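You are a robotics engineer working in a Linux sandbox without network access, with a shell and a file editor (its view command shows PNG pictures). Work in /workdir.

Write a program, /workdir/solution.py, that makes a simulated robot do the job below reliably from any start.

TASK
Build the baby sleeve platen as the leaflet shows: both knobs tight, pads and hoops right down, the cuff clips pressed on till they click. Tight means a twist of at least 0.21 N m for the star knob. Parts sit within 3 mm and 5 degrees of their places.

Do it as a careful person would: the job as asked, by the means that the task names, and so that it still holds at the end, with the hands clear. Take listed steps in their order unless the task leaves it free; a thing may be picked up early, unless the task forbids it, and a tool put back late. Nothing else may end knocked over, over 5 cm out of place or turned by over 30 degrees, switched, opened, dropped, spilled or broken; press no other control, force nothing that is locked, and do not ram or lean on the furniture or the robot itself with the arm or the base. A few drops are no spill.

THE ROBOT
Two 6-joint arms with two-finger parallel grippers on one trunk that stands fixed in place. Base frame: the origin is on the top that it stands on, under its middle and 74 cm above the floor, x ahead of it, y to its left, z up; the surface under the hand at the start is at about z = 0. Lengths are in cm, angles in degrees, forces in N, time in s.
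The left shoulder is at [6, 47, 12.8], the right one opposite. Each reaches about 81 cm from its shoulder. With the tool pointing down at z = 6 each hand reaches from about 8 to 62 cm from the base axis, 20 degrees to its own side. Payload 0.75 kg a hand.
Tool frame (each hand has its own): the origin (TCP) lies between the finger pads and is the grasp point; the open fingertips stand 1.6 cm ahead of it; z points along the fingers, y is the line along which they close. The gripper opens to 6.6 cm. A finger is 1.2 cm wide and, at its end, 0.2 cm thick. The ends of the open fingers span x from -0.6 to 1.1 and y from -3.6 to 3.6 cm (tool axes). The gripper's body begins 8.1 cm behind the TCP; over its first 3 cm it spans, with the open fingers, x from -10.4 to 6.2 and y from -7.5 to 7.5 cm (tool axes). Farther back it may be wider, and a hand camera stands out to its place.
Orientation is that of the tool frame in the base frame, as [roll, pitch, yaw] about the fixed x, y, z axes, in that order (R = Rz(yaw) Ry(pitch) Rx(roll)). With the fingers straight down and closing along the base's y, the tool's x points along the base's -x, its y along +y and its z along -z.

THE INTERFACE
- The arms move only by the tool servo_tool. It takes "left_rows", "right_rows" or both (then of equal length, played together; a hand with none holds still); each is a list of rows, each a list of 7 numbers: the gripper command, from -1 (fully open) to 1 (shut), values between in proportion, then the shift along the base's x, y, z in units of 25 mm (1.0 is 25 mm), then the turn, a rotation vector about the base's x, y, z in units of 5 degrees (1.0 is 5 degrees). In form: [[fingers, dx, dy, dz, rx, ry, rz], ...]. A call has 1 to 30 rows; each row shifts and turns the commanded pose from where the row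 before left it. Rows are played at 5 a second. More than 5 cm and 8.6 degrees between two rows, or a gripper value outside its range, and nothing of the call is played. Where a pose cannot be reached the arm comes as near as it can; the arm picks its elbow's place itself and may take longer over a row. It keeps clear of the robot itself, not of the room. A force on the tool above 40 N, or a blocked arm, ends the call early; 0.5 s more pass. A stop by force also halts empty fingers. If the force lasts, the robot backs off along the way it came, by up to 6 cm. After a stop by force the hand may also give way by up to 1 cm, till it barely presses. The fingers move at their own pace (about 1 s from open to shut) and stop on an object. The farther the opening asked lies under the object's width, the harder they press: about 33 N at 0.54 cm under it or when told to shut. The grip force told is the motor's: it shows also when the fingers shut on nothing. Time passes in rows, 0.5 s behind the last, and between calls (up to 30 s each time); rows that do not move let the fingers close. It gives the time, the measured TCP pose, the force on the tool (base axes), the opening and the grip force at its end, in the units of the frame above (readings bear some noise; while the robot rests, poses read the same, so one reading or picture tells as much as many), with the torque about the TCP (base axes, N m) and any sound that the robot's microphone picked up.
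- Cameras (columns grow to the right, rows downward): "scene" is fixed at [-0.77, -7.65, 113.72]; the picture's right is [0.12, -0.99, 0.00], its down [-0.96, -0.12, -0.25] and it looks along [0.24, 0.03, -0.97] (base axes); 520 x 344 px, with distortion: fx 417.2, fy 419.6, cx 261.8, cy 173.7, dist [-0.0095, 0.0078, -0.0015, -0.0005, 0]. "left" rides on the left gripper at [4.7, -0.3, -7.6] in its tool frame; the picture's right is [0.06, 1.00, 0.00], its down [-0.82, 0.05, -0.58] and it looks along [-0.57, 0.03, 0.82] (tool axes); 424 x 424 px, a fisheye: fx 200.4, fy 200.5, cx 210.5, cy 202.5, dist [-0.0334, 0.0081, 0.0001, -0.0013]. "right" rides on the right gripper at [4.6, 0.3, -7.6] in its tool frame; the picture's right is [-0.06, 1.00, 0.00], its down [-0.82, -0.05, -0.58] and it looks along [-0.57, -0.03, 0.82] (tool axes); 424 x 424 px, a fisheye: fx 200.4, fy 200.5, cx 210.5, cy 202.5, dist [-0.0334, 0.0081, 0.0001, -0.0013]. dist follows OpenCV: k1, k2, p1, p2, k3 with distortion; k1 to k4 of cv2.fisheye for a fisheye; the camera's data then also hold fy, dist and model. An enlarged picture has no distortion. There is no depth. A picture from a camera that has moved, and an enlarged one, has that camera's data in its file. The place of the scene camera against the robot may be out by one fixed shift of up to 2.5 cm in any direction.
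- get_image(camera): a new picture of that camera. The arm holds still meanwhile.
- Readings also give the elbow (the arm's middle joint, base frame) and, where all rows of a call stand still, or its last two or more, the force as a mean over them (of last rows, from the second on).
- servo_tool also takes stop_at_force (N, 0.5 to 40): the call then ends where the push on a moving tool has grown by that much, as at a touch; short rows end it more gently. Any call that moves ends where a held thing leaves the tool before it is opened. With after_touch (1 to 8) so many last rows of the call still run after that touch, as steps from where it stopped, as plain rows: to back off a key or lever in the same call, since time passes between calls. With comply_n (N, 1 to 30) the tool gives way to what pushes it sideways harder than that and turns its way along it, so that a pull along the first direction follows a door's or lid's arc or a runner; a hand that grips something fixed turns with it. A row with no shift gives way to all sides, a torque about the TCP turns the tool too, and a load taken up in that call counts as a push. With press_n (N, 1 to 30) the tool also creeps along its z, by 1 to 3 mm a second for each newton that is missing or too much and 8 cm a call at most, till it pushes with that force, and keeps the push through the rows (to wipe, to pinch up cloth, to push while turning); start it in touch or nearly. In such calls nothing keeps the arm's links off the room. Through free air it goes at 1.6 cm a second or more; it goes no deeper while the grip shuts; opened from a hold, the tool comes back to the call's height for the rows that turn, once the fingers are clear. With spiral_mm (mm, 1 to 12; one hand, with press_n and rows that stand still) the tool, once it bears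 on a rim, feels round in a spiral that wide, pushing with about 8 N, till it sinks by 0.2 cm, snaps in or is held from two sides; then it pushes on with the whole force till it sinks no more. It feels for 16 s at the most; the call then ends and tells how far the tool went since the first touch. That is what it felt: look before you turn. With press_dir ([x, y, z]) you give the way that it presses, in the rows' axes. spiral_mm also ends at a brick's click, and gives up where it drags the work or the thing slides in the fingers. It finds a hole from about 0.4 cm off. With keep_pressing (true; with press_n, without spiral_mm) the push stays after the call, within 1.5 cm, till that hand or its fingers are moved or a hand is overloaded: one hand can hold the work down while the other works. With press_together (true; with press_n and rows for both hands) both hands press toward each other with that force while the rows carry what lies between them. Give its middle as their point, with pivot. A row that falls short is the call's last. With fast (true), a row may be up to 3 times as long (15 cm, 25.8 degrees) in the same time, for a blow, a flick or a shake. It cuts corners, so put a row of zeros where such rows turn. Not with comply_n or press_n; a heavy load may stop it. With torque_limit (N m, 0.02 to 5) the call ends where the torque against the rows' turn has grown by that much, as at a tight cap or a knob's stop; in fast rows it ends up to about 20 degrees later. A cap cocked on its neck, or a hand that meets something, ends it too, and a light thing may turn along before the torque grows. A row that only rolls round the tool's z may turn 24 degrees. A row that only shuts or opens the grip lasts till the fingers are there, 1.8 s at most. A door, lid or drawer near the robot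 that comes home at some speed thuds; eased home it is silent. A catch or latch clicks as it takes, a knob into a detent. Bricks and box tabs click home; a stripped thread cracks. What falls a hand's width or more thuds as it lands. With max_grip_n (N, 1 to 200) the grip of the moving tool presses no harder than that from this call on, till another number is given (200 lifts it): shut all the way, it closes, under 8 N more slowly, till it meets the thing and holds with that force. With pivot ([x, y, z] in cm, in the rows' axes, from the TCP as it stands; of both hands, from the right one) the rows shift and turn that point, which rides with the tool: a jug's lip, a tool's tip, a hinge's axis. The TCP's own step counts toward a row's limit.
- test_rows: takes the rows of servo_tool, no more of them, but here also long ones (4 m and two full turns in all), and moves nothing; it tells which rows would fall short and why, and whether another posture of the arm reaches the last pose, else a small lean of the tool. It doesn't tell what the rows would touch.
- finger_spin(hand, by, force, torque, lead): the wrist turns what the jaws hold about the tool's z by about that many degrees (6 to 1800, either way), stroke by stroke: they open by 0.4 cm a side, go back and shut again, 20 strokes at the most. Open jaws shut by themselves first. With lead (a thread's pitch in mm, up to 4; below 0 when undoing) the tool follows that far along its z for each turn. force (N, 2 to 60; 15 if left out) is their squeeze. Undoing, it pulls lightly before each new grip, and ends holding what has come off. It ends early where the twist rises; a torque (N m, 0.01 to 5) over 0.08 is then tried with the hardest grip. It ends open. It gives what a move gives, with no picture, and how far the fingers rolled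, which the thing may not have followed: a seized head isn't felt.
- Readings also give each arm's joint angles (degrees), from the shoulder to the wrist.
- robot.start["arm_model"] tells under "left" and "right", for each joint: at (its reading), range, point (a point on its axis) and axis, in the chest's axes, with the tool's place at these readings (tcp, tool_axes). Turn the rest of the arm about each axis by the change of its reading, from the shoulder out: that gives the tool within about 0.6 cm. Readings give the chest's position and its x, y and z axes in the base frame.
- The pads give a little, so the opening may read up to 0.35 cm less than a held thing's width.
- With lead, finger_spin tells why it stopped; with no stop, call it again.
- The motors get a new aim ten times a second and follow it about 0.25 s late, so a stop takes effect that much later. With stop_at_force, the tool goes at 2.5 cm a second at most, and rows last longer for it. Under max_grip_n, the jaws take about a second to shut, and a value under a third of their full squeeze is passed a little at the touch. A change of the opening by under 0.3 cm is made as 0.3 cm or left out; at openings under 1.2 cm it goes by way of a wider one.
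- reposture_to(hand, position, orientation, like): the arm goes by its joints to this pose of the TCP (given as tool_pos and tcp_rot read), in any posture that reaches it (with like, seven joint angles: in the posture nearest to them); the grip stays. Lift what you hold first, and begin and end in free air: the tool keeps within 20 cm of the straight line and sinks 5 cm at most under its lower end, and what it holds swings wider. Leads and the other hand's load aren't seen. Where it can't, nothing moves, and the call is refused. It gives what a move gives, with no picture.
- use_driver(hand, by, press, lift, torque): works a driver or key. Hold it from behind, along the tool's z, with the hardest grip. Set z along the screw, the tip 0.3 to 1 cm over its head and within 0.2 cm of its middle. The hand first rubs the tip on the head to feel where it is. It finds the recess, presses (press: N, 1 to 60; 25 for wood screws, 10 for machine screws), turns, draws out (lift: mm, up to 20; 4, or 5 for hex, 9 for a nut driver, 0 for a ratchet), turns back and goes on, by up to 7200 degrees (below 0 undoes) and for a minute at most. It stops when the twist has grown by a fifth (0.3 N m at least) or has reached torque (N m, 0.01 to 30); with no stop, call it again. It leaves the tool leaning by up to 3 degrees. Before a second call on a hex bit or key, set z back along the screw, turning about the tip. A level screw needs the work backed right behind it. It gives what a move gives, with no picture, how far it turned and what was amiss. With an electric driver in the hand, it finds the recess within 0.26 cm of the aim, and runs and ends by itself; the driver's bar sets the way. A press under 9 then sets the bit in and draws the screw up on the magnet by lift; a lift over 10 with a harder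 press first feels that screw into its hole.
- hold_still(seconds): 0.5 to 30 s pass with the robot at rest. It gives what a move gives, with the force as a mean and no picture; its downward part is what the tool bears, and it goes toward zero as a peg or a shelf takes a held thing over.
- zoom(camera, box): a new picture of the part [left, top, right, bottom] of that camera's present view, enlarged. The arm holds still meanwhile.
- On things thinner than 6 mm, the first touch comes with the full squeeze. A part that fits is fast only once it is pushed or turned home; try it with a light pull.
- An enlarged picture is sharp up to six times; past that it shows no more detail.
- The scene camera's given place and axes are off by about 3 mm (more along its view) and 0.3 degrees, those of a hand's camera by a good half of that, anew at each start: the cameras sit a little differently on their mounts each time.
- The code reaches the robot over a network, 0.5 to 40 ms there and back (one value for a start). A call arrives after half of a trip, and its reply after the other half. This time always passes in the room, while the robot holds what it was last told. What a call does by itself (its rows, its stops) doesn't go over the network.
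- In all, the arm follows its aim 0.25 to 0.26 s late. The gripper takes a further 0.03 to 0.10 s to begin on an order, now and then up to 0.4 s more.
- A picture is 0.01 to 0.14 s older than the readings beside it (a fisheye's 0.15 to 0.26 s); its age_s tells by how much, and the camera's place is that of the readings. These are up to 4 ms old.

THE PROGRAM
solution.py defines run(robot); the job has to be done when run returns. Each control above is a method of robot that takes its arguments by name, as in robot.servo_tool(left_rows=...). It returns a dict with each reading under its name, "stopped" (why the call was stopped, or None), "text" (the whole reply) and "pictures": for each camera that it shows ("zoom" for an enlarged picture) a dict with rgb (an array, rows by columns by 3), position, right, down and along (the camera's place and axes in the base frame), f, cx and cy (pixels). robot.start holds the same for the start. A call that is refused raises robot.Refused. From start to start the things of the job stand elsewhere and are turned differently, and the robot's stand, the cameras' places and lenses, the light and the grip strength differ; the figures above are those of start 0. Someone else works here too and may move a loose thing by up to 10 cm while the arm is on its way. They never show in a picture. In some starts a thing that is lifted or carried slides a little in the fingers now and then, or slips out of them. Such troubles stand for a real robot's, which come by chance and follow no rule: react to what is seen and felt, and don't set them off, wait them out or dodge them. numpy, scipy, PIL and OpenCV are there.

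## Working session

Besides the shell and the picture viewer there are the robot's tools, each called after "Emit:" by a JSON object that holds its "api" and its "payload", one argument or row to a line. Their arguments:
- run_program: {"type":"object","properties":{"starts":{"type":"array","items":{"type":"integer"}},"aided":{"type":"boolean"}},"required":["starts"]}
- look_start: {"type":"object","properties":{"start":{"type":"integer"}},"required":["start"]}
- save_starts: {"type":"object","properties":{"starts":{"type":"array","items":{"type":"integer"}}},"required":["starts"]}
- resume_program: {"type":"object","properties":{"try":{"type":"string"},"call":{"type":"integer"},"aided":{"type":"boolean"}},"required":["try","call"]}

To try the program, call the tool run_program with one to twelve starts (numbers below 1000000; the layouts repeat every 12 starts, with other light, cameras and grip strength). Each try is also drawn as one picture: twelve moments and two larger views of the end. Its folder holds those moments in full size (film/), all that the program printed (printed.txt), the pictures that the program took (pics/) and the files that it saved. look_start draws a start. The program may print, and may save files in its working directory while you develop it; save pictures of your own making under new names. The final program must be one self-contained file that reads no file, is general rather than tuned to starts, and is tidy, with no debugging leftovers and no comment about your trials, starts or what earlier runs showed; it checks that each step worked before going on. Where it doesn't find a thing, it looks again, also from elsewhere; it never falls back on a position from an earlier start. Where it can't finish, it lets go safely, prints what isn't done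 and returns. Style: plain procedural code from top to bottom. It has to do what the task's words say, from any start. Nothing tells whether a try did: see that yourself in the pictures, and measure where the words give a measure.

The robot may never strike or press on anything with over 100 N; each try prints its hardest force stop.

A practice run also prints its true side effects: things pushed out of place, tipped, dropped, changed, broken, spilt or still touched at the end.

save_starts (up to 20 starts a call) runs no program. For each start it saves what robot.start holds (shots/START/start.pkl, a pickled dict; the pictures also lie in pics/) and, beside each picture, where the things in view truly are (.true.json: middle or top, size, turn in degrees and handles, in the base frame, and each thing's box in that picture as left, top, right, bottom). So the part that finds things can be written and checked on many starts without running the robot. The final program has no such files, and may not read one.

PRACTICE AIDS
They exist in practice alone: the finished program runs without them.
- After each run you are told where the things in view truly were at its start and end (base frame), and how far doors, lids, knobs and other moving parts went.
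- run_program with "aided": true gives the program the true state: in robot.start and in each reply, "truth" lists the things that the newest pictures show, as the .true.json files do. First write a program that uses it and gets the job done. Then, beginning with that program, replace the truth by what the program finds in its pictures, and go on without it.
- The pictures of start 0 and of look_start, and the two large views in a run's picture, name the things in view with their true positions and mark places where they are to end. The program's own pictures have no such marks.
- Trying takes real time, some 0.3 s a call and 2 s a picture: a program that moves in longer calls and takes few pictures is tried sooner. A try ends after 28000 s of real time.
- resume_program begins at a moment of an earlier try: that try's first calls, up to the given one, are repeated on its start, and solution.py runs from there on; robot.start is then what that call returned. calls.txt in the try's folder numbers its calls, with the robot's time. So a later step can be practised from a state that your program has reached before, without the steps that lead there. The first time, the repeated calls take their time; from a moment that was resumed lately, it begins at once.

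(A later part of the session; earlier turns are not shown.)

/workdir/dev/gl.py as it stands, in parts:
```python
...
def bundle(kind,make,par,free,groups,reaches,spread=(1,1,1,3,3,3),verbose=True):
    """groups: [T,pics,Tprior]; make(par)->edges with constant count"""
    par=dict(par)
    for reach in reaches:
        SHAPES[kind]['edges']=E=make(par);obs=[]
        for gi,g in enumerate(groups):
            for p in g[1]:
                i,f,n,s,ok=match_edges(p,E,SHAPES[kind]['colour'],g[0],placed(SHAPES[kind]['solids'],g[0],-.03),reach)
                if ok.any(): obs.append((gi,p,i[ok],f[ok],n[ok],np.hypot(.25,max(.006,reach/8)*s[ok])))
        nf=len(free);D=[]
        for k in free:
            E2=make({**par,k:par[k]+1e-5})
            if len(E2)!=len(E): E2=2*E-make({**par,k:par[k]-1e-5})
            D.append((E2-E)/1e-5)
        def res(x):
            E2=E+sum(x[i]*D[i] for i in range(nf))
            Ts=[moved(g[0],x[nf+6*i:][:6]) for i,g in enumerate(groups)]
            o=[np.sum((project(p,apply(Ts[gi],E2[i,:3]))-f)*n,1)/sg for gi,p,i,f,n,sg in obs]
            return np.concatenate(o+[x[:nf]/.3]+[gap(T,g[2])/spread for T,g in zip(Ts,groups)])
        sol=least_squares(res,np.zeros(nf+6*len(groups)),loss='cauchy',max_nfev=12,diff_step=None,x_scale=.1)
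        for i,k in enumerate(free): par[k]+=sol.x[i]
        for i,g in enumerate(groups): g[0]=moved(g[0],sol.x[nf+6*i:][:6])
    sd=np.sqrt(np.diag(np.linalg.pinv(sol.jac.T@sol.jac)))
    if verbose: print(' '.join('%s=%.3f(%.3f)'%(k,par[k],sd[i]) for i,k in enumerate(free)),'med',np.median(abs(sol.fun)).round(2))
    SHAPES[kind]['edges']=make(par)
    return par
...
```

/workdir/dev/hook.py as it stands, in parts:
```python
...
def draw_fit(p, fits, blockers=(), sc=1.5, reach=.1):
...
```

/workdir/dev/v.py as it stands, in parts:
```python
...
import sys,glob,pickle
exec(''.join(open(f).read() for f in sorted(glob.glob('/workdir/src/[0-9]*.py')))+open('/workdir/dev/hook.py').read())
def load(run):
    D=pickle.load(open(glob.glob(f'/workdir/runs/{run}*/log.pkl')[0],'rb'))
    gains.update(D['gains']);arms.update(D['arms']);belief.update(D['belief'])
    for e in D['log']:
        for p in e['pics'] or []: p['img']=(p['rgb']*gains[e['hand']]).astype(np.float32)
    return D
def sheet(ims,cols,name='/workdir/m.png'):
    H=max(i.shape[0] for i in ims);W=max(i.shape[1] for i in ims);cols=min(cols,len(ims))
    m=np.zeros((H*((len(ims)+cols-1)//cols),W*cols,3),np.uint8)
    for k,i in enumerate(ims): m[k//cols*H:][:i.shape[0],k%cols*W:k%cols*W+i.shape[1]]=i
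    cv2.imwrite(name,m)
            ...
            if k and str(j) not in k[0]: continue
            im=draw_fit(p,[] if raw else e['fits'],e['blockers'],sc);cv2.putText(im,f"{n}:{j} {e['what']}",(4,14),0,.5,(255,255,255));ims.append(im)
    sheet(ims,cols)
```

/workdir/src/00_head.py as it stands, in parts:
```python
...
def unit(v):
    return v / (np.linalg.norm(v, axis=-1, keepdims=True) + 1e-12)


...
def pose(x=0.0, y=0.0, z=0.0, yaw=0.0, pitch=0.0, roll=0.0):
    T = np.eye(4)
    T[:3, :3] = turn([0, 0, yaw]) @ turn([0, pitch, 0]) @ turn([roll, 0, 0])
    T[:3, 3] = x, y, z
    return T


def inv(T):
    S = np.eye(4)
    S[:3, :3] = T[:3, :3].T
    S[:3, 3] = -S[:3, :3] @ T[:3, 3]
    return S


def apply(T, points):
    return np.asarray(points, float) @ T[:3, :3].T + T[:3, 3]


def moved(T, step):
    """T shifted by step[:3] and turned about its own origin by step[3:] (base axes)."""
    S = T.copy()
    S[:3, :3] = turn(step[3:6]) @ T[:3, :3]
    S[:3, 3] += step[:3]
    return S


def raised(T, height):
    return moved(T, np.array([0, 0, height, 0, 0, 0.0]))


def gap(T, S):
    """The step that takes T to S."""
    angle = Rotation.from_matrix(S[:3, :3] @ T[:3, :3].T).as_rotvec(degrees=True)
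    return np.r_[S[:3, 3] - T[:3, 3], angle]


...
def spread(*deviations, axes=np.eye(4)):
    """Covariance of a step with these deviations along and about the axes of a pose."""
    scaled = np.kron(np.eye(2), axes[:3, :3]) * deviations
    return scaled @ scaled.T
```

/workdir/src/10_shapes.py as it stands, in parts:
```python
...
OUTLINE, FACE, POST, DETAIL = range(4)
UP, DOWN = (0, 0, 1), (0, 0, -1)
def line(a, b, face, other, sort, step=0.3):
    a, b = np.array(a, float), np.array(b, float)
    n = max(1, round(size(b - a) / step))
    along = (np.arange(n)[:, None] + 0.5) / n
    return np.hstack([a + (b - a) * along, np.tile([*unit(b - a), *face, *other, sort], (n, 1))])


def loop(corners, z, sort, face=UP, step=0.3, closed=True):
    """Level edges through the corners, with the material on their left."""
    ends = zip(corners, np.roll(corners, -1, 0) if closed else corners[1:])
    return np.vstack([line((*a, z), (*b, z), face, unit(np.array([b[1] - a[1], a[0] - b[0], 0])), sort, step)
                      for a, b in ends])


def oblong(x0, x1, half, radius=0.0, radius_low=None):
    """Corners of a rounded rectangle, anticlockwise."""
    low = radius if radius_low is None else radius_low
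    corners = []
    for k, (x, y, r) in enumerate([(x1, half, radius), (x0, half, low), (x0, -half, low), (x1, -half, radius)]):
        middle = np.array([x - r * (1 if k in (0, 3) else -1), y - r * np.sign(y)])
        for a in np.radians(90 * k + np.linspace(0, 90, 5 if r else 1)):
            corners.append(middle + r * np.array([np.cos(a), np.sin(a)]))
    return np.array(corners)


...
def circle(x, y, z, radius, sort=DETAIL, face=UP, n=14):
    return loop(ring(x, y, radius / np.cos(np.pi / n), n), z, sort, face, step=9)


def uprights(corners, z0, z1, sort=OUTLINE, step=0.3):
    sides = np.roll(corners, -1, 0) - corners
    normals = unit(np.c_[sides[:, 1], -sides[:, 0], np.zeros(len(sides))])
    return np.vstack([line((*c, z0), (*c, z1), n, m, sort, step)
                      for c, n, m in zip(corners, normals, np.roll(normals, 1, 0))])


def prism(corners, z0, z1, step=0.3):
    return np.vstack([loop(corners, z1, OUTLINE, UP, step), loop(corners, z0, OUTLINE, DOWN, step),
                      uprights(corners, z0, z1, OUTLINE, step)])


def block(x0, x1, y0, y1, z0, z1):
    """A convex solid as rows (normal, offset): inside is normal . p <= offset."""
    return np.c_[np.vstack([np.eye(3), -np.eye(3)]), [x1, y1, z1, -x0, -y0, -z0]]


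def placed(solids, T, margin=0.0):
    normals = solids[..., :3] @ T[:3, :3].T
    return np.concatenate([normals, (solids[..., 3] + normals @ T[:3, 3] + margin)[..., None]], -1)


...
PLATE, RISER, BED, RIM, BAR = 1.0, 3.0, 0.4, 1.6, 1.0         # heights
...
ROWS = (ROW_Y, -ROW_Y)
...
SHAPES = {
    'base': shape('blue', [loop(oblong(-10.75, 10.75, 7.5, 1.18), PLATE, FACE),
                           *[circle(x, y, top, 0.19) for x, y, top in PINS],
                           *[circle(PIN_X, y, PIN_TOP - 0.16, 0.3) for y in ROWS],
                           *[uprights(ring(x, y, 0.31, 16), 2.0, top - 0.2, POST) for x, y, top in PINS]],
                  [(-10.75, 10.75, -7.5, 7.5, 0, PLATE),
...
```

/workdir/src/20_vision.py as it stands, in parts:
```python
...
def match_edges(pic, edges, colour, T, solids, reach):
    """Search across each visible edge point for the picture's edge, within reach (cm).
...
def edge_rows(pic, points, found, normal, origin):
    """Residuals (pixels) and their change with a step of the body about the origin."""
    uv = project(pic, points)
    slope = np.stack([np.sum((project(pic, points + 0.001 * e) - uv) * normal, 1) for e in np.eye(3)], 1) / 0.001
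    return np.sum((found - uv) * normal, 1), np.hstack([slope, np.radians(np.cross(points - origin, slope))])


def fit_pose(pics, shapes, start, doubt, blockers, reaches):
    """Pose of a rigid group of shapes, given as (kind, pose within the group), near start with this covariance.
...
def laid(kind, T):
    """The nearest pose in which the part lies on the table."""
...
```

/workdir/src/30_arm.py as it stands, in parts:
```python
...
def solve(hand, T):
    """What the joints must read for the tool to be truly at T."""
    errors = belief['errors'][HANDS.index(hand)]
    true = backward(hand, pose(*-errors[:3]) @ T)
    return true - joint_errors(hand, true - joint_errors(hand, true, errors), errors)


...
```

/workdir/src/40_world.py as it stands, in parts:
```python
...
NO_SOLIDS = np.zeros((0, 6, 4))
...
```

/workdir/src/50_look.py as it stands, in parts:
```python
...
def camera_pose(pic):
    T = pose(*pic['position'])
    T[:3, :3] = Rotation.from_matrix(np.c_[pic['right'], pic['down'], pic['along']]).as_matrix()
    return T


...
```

View /workdir/m.png

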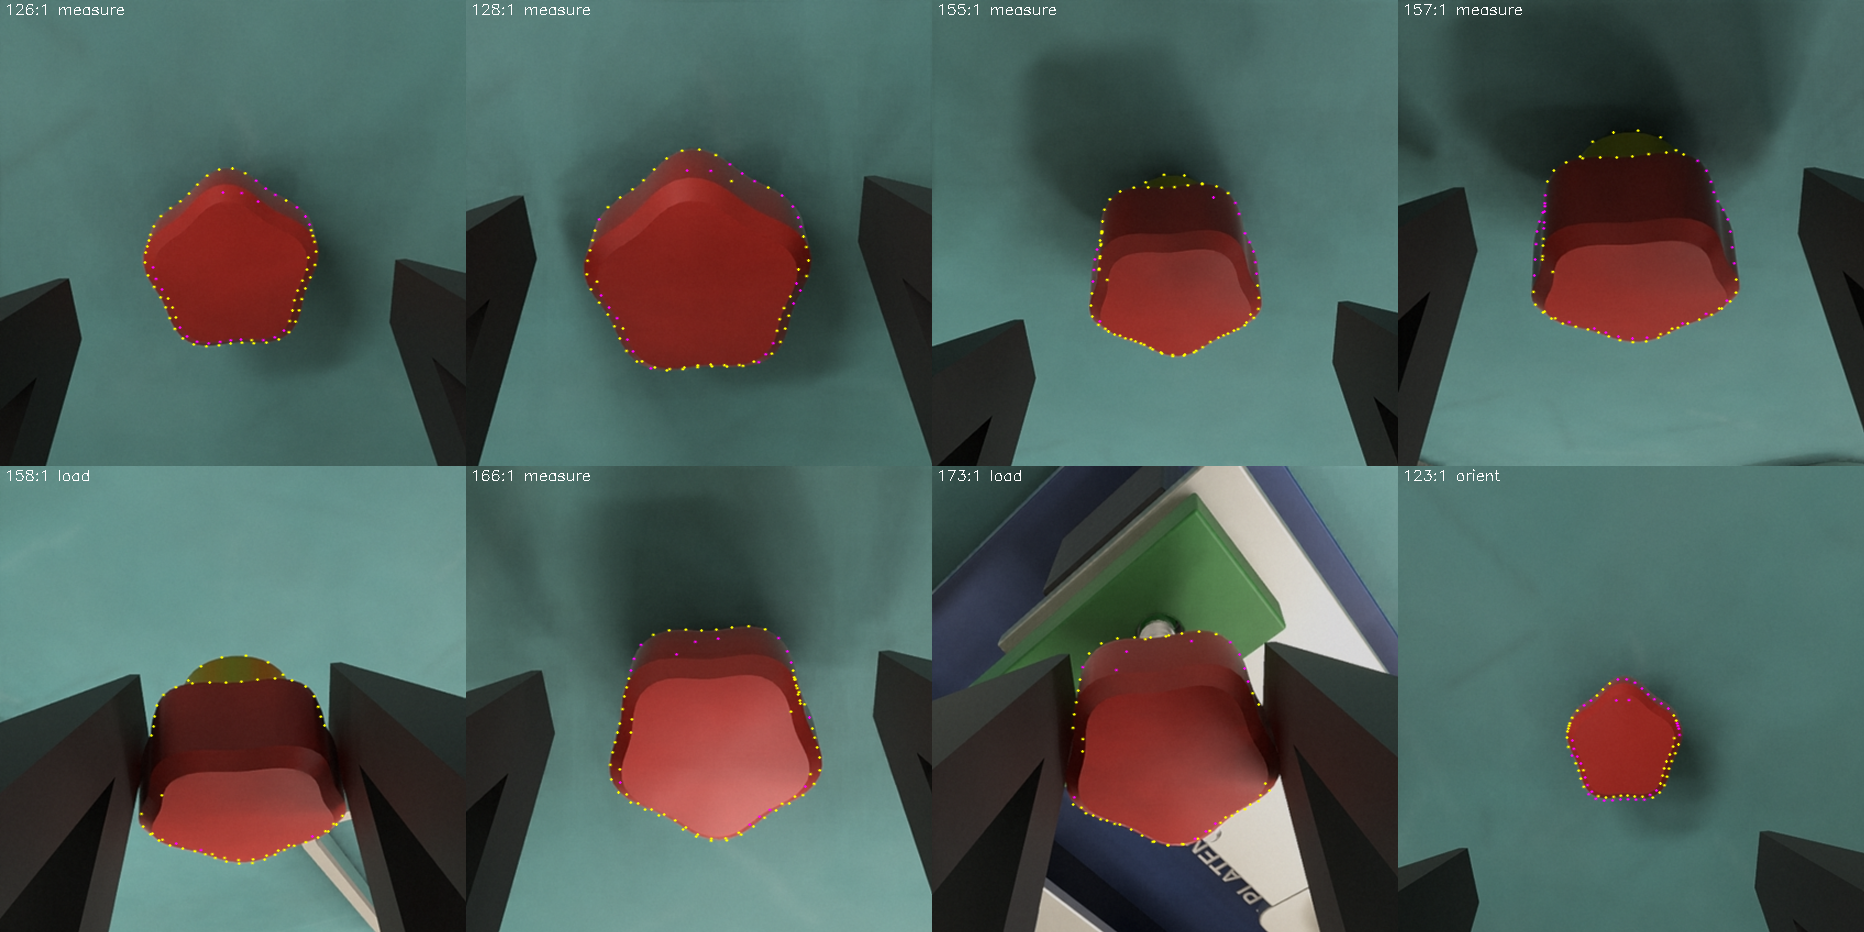

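```bash
cd /workdir; python3 - <<'E'
s=open('src/10_shapes.py').read()
old=s[s.index("def loop("):s.index("def oblong(")]
new='''def loop(corners, z, sort, face=UP, step=0.3, slopes=(0, 0)):
    """Level edges through the corners, with the material on their left.

    Their faces are the given one, leant outward, and the side, leant upward, by these slopes."""
    edges = []
    for a, b in zip(corners, np.roll(corners, -1, 0)):
        side = unit(np.array([b[1] - a[1], a[0] - b[0], 0]))
        edges.append(line((*a, z), (*b, z), unit(face + slopes[0] * side), unit(side + slopes[1] * np.array(UP)), sort, step))
    return np.vstack(edges)


'''
s=s.replace(old,new)
old=s[s.index("def prism("):s.index("def block(")]
new='''def prism(corners, z0, z1):
    return np.vstack([loop(corners, z1, OUTLINE), loop(corners, z0, OUTLINE, DOWN), uprights(corners, z0, z1)])


def chamfered(corners, z0, z1, chamfer):
    """A prism whose upper edges are cut off."""
    across = unit(np.roll(corners, -1, 0) - np.roll(corners, 1, 0))
    top = corners - chamfer * np.c_[across[:, 1], -across[:, 0]]
    return np.vstack([loop(top, z1, OUTLINE, slopes=(0, 1)), loop(corners, z1 - chamfer, OUTLINE, slopes=(1, 0)),
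                      loop(corners, z0, OUTLINE, DOWN), uprights(corners, z0, z1 - chamfer)])


'''
s=s.replace(old,new)
open('src/10_shapes.py','w').write(s)
E
cat > dev/bundle.py <<'E'
import sys; sys.path.insert(0,'/workdir/dev')
from v import *
from scipy.optimize import least_squares
def groups_of(runs,kind,whats=('measure','load','inspect')):
    G=[]
    for r in runs:
        D=load(r)
        for n,e in enumerate(D['log']):
            if e['what'] in whats and e['fits'] and e['fits'][0][0][0][0]==kind and len(e['pics'])>1:
                T=e['fits'][0][1]@e['fits'][0][0][0][1]
                flat=e['what']=='measure'
                G.append(dict(T=T,pics=e['pics'],T0=laid(kind,T) if flat else T,sd=(1,1,.12,.5,.5,10) if flat else (1,1,1,3,3,10),n=(r,n,e['what']),bl=np.reshape(e['blockers'],(-1,6,4))))
    return G
def bundle(kind,make,par,free,groups,reaches):
    par=dict(par)
    for reach in reaches:
        SHAPES[kind]['edges']=E=make(par);obs=[]
        for gi,g in enumerate(groups):
            for p in g['pics']:
                i,f,n,s,ok=match_edges(p,E,SHAPES[kind]['colour'],g['T'],np.concatenate([p['robot'],g['bl'],placed(SHAPES[kind]['solids'],g['T'],-.03)]),reach)
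                if ok.any(): obs.append((gi,p,i[ok],f[ok],n[ok],np.hypot(.25,max(.006,reach/8)*s[ok])))
        nf=len(free);D=[]
        for k in free:
            E2=make({**par,k:par[k]+1e-5})
            if len(E2)!=len(E): E2=2*E-make({**par,k:par[k]-1e-5})
            D.append((E2-E)/1e-5)
        x=np.zeros(nf+6*len(groups))
        for it in range(4):
            H=np.zeros((len(x),)*2);b=np.zeros(len(x));E2=E+sum(x[i]*D[i] for i in range(nf));allr=[]
            for gi,p,i,f,n,sg in obs:
                T=groups[gi]['T'];P=apply(T,E2[i,:3]);r,J=edge_rows(p,P,f,n,T[:3,3])
                Jp=np.array([np.sum(J[:,:3]*(d[i,:3]@T[:3,:3].T),1) for d in D]).reshape(nf,len(i)).T
                A=np.c_[Jp,J]/sg[:,None];r=r/sg;w=1/(1+r**2/2)/4;ix=np.r_[:nf,nf+6*gi:nf+6*gi+6]
                H[np.ix_(ix,ix)]+=A.T@(A*w[:,None]);b[ix]+=A.T@(w*r);allr.append(r)
            for gi,g in enumerate(groups):
                ix=np.arange(nf+6*gi,nf+6*gi+6);w=1/np.array(g['sd'])**2;H[ix,ix]+=w;b[ix]+=w*gap(g['T'],g['T0'])
            H[range(nf),range(nf)]+=1/.2**2
            dx=np.linalg.solve(H,b);x[:nf]+=dx[:nf]
            for gi,g in enumerate(groups): g['T']=moved(g['T'],dx[nf+6*gi:][:6])
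        for i,k in enumerate(free): par[k]+=x[i]
    sd=np.sqrt(np.diag(np.linalg.inv(H)))
    print(' '.join('%s=%.3f(%.3f)'%(k,par[k],sd[i]) for i,k in enumerate(free)),'med',np.median(abs(np.concatenate(allr))).round(2))
    SHAPES[kind]['edges']=make(par)
    return par
E
cat > dev/b_knob.py <<'E'
from bundle import *
def st(q):
    a=np.arange(40)*np.pi/20;r=q['r']+q['a']*np.cos(5*a)+q['a2']*np.cos(10*a)
    return np.c_[r*np.cos(a),r*np.sin(a)]
def knob(q):
    c=st(q);across = unit(np.roll(c, -1, 0) - np.roll(c, 1, 0));top=c-q['c']*np.c_[across[:, 1], -across[:, 0]]
    return np.vstack([loop(top,q['top'],DETAIL),loop(c,q['z1'],OUTLINE,slopes=(1,0)),loop(c,q['z0'],OUTLINE,DOWN),uprights(c,q['z0'],q['z1'],step=.4),circle(0,0,0,q['h'],POST,DOWN)])
SHAPES['knob']['solids']=np.array([placed(block(-1.2,1.2,-.5,.5,1.05,2.1),pose(yaw=y)) for y in (0,45,90,135)])
G=groups_of(['022'],'knob',('measure','load'));print(len(G))
par=dict(r=1.39,a=.11,a2=0,c=.17,top=2.3,z1=2.12,z0=1.,h=.8)
par=bundle('knob',knob,par,['r','a','a2','c','z1','z0','h'],G,(.15,.1,.08,.05,.04))
for g in G: print(g['n'],gap(g['T0'],g['T']).round(2))
sheet([draw_fit(G[i]['pics'][1],[([('knob',pose())],G[i]['T'])],G[i]['bl'],1.0,.05) for i in (1,2,4,12,13,14,17,18)],4)
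E
python3 dev/b_knob.py
```

```text
22
r=1.392(0.004) a=0.098(0.001) a2=-0.004(0.001) c=0.165(0.002) z1=2.073(0.004) z0=1.033(0.006) h=0.738(0.010) med 0.9
('022', 124, 'measure') [ 0.04  0.05  0.06 -0.14  0.24  1.26]
('022', 126, 'measure') [ 0.04  0.03 -0.04 -0.41  0.1   0.99]
('022', 128, 'measure') [ 0.03  0.02  0.12 -0.25 -0.25  0.64]
('022', 129, 'load') [ 0.02 -0.03  0.1  -2.53  0.35  0.4 ]
('022', 131, 'load') [-0.01  0.02  0.11  2.3   0.43  0.25]
('022', 133, 'load') [-0.01  0.    0.11  1.95  0.3   0.27]
('022', 135, 'load') [-0.01  0.02  0.1   2.38  0.24  0.36]
('022', 144, 'measure') [ 0.05  0.02 -0.09 -0.32  0.25 -0.64]
('022', 146, 'measure') [ 0.02  0.02 -0.   -0.59  0.28  0.15]
('022', 148, 'measure') [ 0.04  0.03 -0.08 -0.39  0.43  0.4 ]
('022', 149, 'load') [ 0.   -0.01  0.09 -1.46  0.82 -0.03]
('022', 153, 'measure') [-0.06 -0.09 -0.08  0.17  0.01  0.02]
('022', 155, 'measure') [-0.06 -0.09 -0.02  0.02  0.16 -0.33]
('022', 157, 'measure') [-0.08 -0.11 -0.04 -0.17  0.19 -0.79]
('022', 158, 'load') [-0.1  -0.19  0.1  -2.07  0.63 -1.05]
('022', 162, 'measure') [-0.02  0.05 -0.01  0.54  0.06 -1.22]
('022', 164, 'measure') [ 0.    0.01 -0.04  0.25 -0.33 -0.71]
('022', 166, 'measure') [ 0.   -0.03 -0.01  0.13 -0.42  0.02]
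('022', 167, 'load') [ 0.01  0.04  0.1   3.47 -0.57 -0.37]
('022', 169, 'load') [ 0.05  0.04  0.08  2.56 -3.06 -0.28]
('022', 171, 'load') [ 0.05  0.03  0.08  2.38 -3.27 -0.29]
('022', 173, 'load') [ 0.05  0.05  0.07  2.17 -3.54  1.91]
```

View /workdir/m.png

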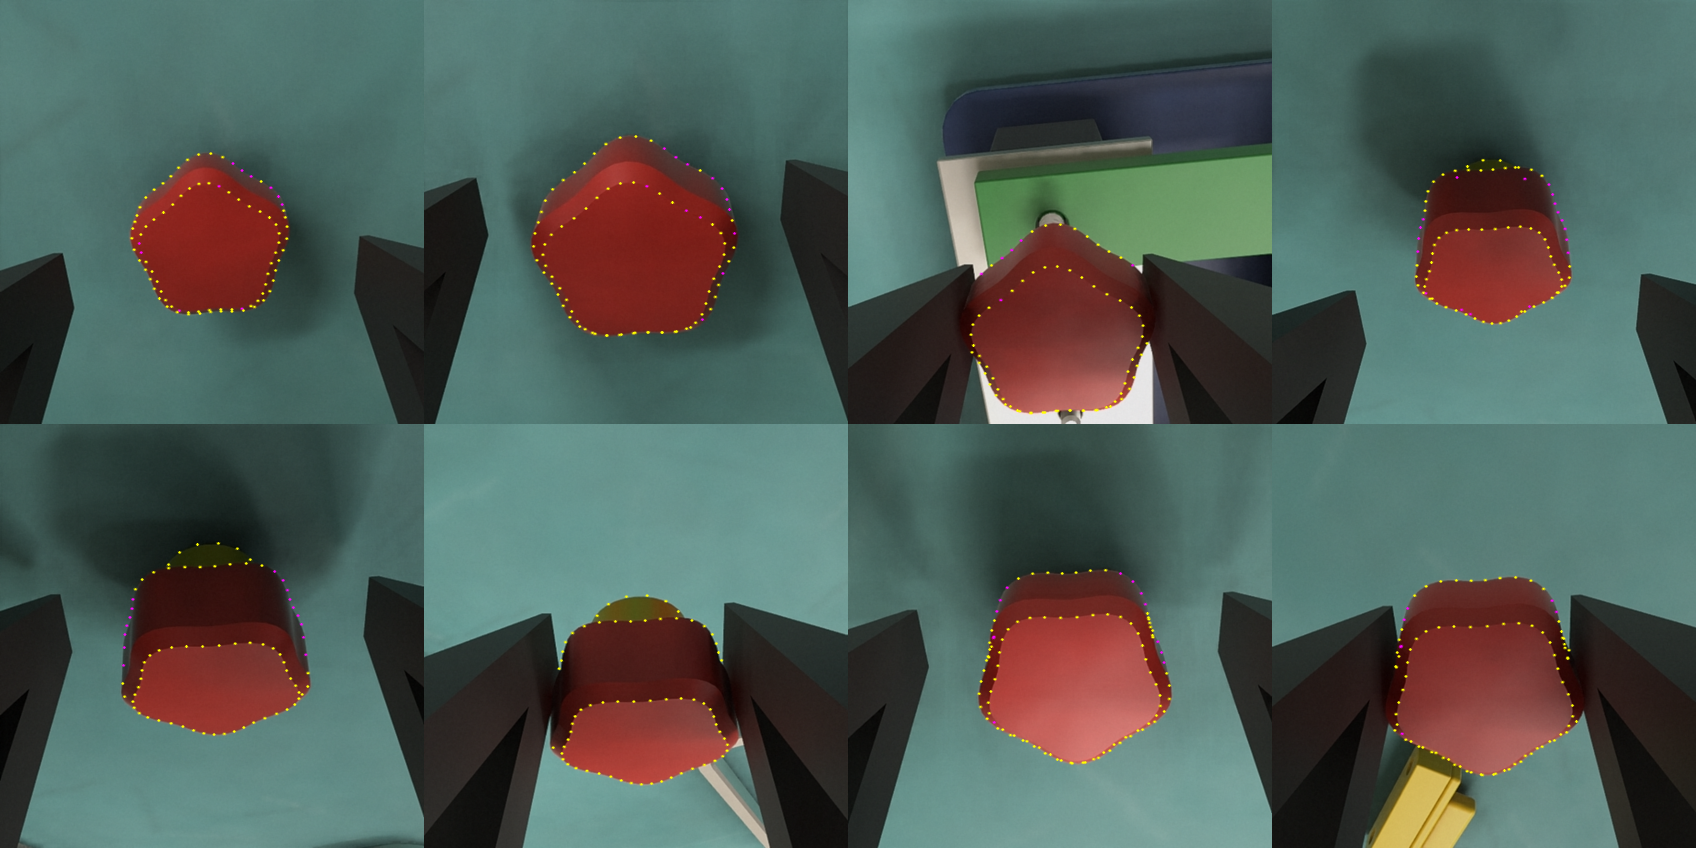

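```bash
cd /workdir; cat > dev/b_pad.py <<'E'
from bundle import *
def pad(q):
    c=oblong(-q['x'],q['x'],q['y'],q['r'])
    return chamfered(c,0,.9,q['c'])
G=groups_of(['022'],'pad',('measure','load'));print(len(G))
for g in G:
    if g['n'][2]=='load': 
        SHAPES['pad']['edges']=pad(dict(x=7,y=1.5,r=.55,c=.08))
        g['T']=g['T0']=fit_pose(g['pics'],[('pad',pose())],raised(g['T'],.3),spread(.3,.3,.3,2,2,2),NO_SOLIDS,(.4,.2,.1))[0]
par=dict(x=7,y=1.5,r=.55,c=.08)
par=bundle('pad',pad,par,['y','r','c'],G,(.15,.1,.08,.05,.04))
for g in G: print(g['n'],gap(g['T0'],g['T']).round(2))
ims=[draw_fit(G[i]['pics'][j],[([('pad',pose())],G[i]['T'])],G[i]['bl'],1.0,.05) for i,j in ((2,1),(3,1),(3,2),(3,3))]
def bar(q):
    c=oblong(-q['x'],q['x'],q['y'])
    return np.vstack([loop(c,1,FACE),*[circle(x, 0, BAR, q['h']) for x in ROWS]])
G=groups_of(['022'],'bar',('measure','load'));print(len(G))
par=bundle('bar',bar,dict(x=6.2,y=1.2,h=.38),['x','y','h'],G,(.15,.1,.08,.05,.04))
for g in G: print(g['n'],gap(g['T0'],g['T']).round(2))
ims+=[draw_fit(G[i]['pics'][j],[([('bar',pose())],G[i]['T'])],G[i]['bl'],1.0,.05) for i,j in ((2,1),(3,1),(3,2),(3,3))]
sheet(ims,4)
E
python3 dev/b_pad.py
```

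```text
7
y=1.487(0.002) r=0.571(0.008) c=-0.078(0.066) med 0.32
('022', 182, 'measure') [-0.01 -0.02  0.02  0.04 -0.15 -0.  ]
('022', 184, 'measure') [-0.02 -0.02 -0.   -0.04 -0.1  -0.04]
('022', 186, 'measure') [-0.02 -0.04 -0.01 -0.18 -0.21 -0.01]
('022', 187, 'load') [-0.02 -0.04 -0.07 -0.02  0.04  0.  ]
('022', 189, 'load') [-0.   -0.04 -0.07 -0.05  0.19 -0.  ]
('022', 191, 'load') [-0.   -0.05 -0.07 -0.02  0.16  0.  ]
('022', 193, 'load') [ 0.   -0.04 -0.08 -0.12 -0.07  0.01]
8
x=6.207(0.003) y=1.188(0.001) h=0.379(0.001) med 0.59
('022', 107, 'measure') [ 0.02  0.03  0.1   0.39 -0.19  0.02]
('022', 109, 'measure') [ 0.01  0.02 -0.04  0.23 -0.15  0.01]
('022', 111, 'measure') [ 0.01  0.03  0.13  0.08 -0.09 -0.01]
('022', 112, 'load') [ 0.01  0.    0.04  0.23 -0.4   0.04]
('022', 114, 'load') [-0.02 -0.    0.05  0.21  0.38  0.04]
('022', 116, 'load') [-0.02  0.01  0.05  0.67  0.34  0.03]
('022', 118, 'load') [-0.02  0.    0.05  0.31  0.4   0.02]
('022', 119, 'load') [-0.    0.01  0.05  1.09  0.37  0.03]
```

View /workdir/m.png

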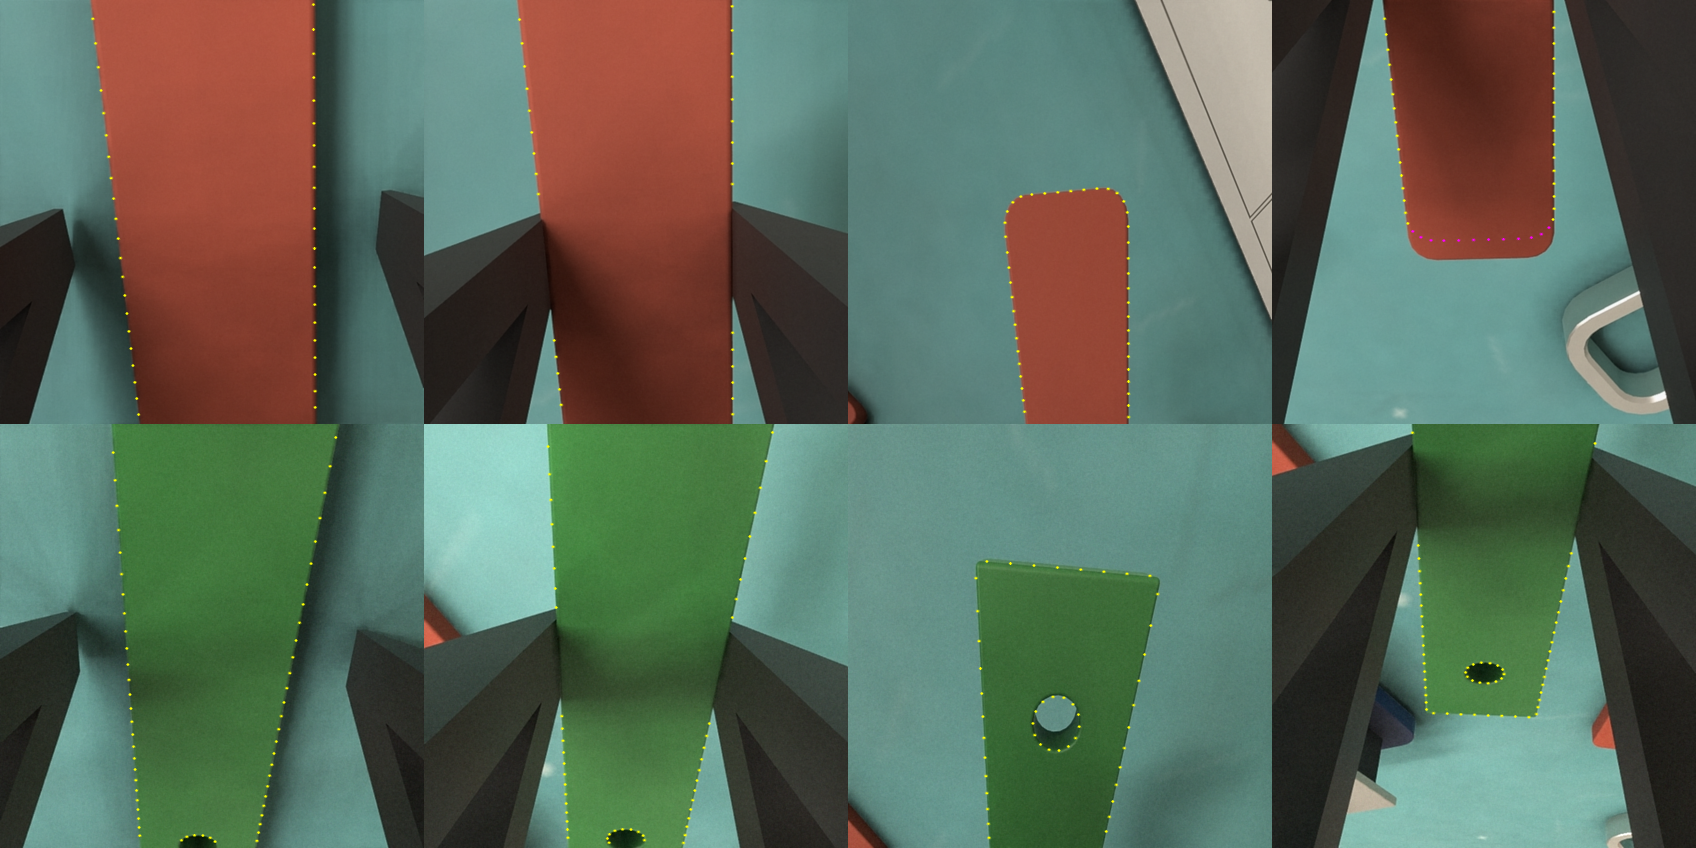

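```bash
cd /workdir; cat > dev/b_pad2.py <<'E'
from bundle import *
def pad(q):
    return loop(oblong(-q['x'],q['x'],q['y'],q['r']),.9,FACE)
D=load('022');L=D['log']
G=groups_of(['022'],'pad',('measure',))
par=bundle('pad',pad,dict(x=7,y=1.5,r=.55),['y','r'],G,(.15,.1,.08,.05,.04))
for g in G: print(g['n'],gap(g['T0'],g['T']).round(2))
cam=camera_pose(G[-1]['pics'][0]);inC=inv(cam)@G[-1]['T']
G=groups_of(['022'],'pad',('load',))
for g in G:
    g['T']=g['T0']=camera_pose(g['pics'][0])@inC;g['sd']=(.15,.15,.03,.5,.5,1)
par=bundle('pad',pad,dict(x=7,y=1.45,r=.55),['x','y','r'],G,(.4,.25,.15,.1,.08,.05,.04))
for g in G: print(g['n'],gap(g['T0'],g['T']).round(2))
ims=[draw_fit(G[i]['pics'][j],[([('pad',pose())],G[i]['T'])],G[i]['bl'],1.0,.05) for i,j in ((0,0),(0,1),(0,2),(0,3),(3,0),(3,1),(3,2),(3,3))]
sheet(ims,4)
E
python3 dev/b_pad2.py
```

```text
y=1.490(0.002) r=0.569(0.024) med 0.36
('022', 182, 'measure') [-0.01 -0.02  0.08 -0.02 -0.13 -0.  ]
('022', 184, 'measure') [-0.01 -0.02  0.06 -0.13 -0.06 -0.03]
('022', 186, 'measure') [-0.02 -0.03  0.05 -0.27 -0.19 -0.01]
x=6.996(0.011) y=1.436(0.002) r=0.559(0.007) med 0.33
('022', 187, 'load') [ 0.03 -0.1   0.   -0.09 -0.12 -0.13]
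('022', 189, 'load') [ 0.08 -0.06  0.   -0.12 -0.05 -0.16]
('022', 191, 'load') [ 0.08 -0.07  0.   -0.03 -0.05 -0.14]
('022', 193, 'load') [ 0.08 -0.06 -0.   -0.12 -0.16 -0.12]
```

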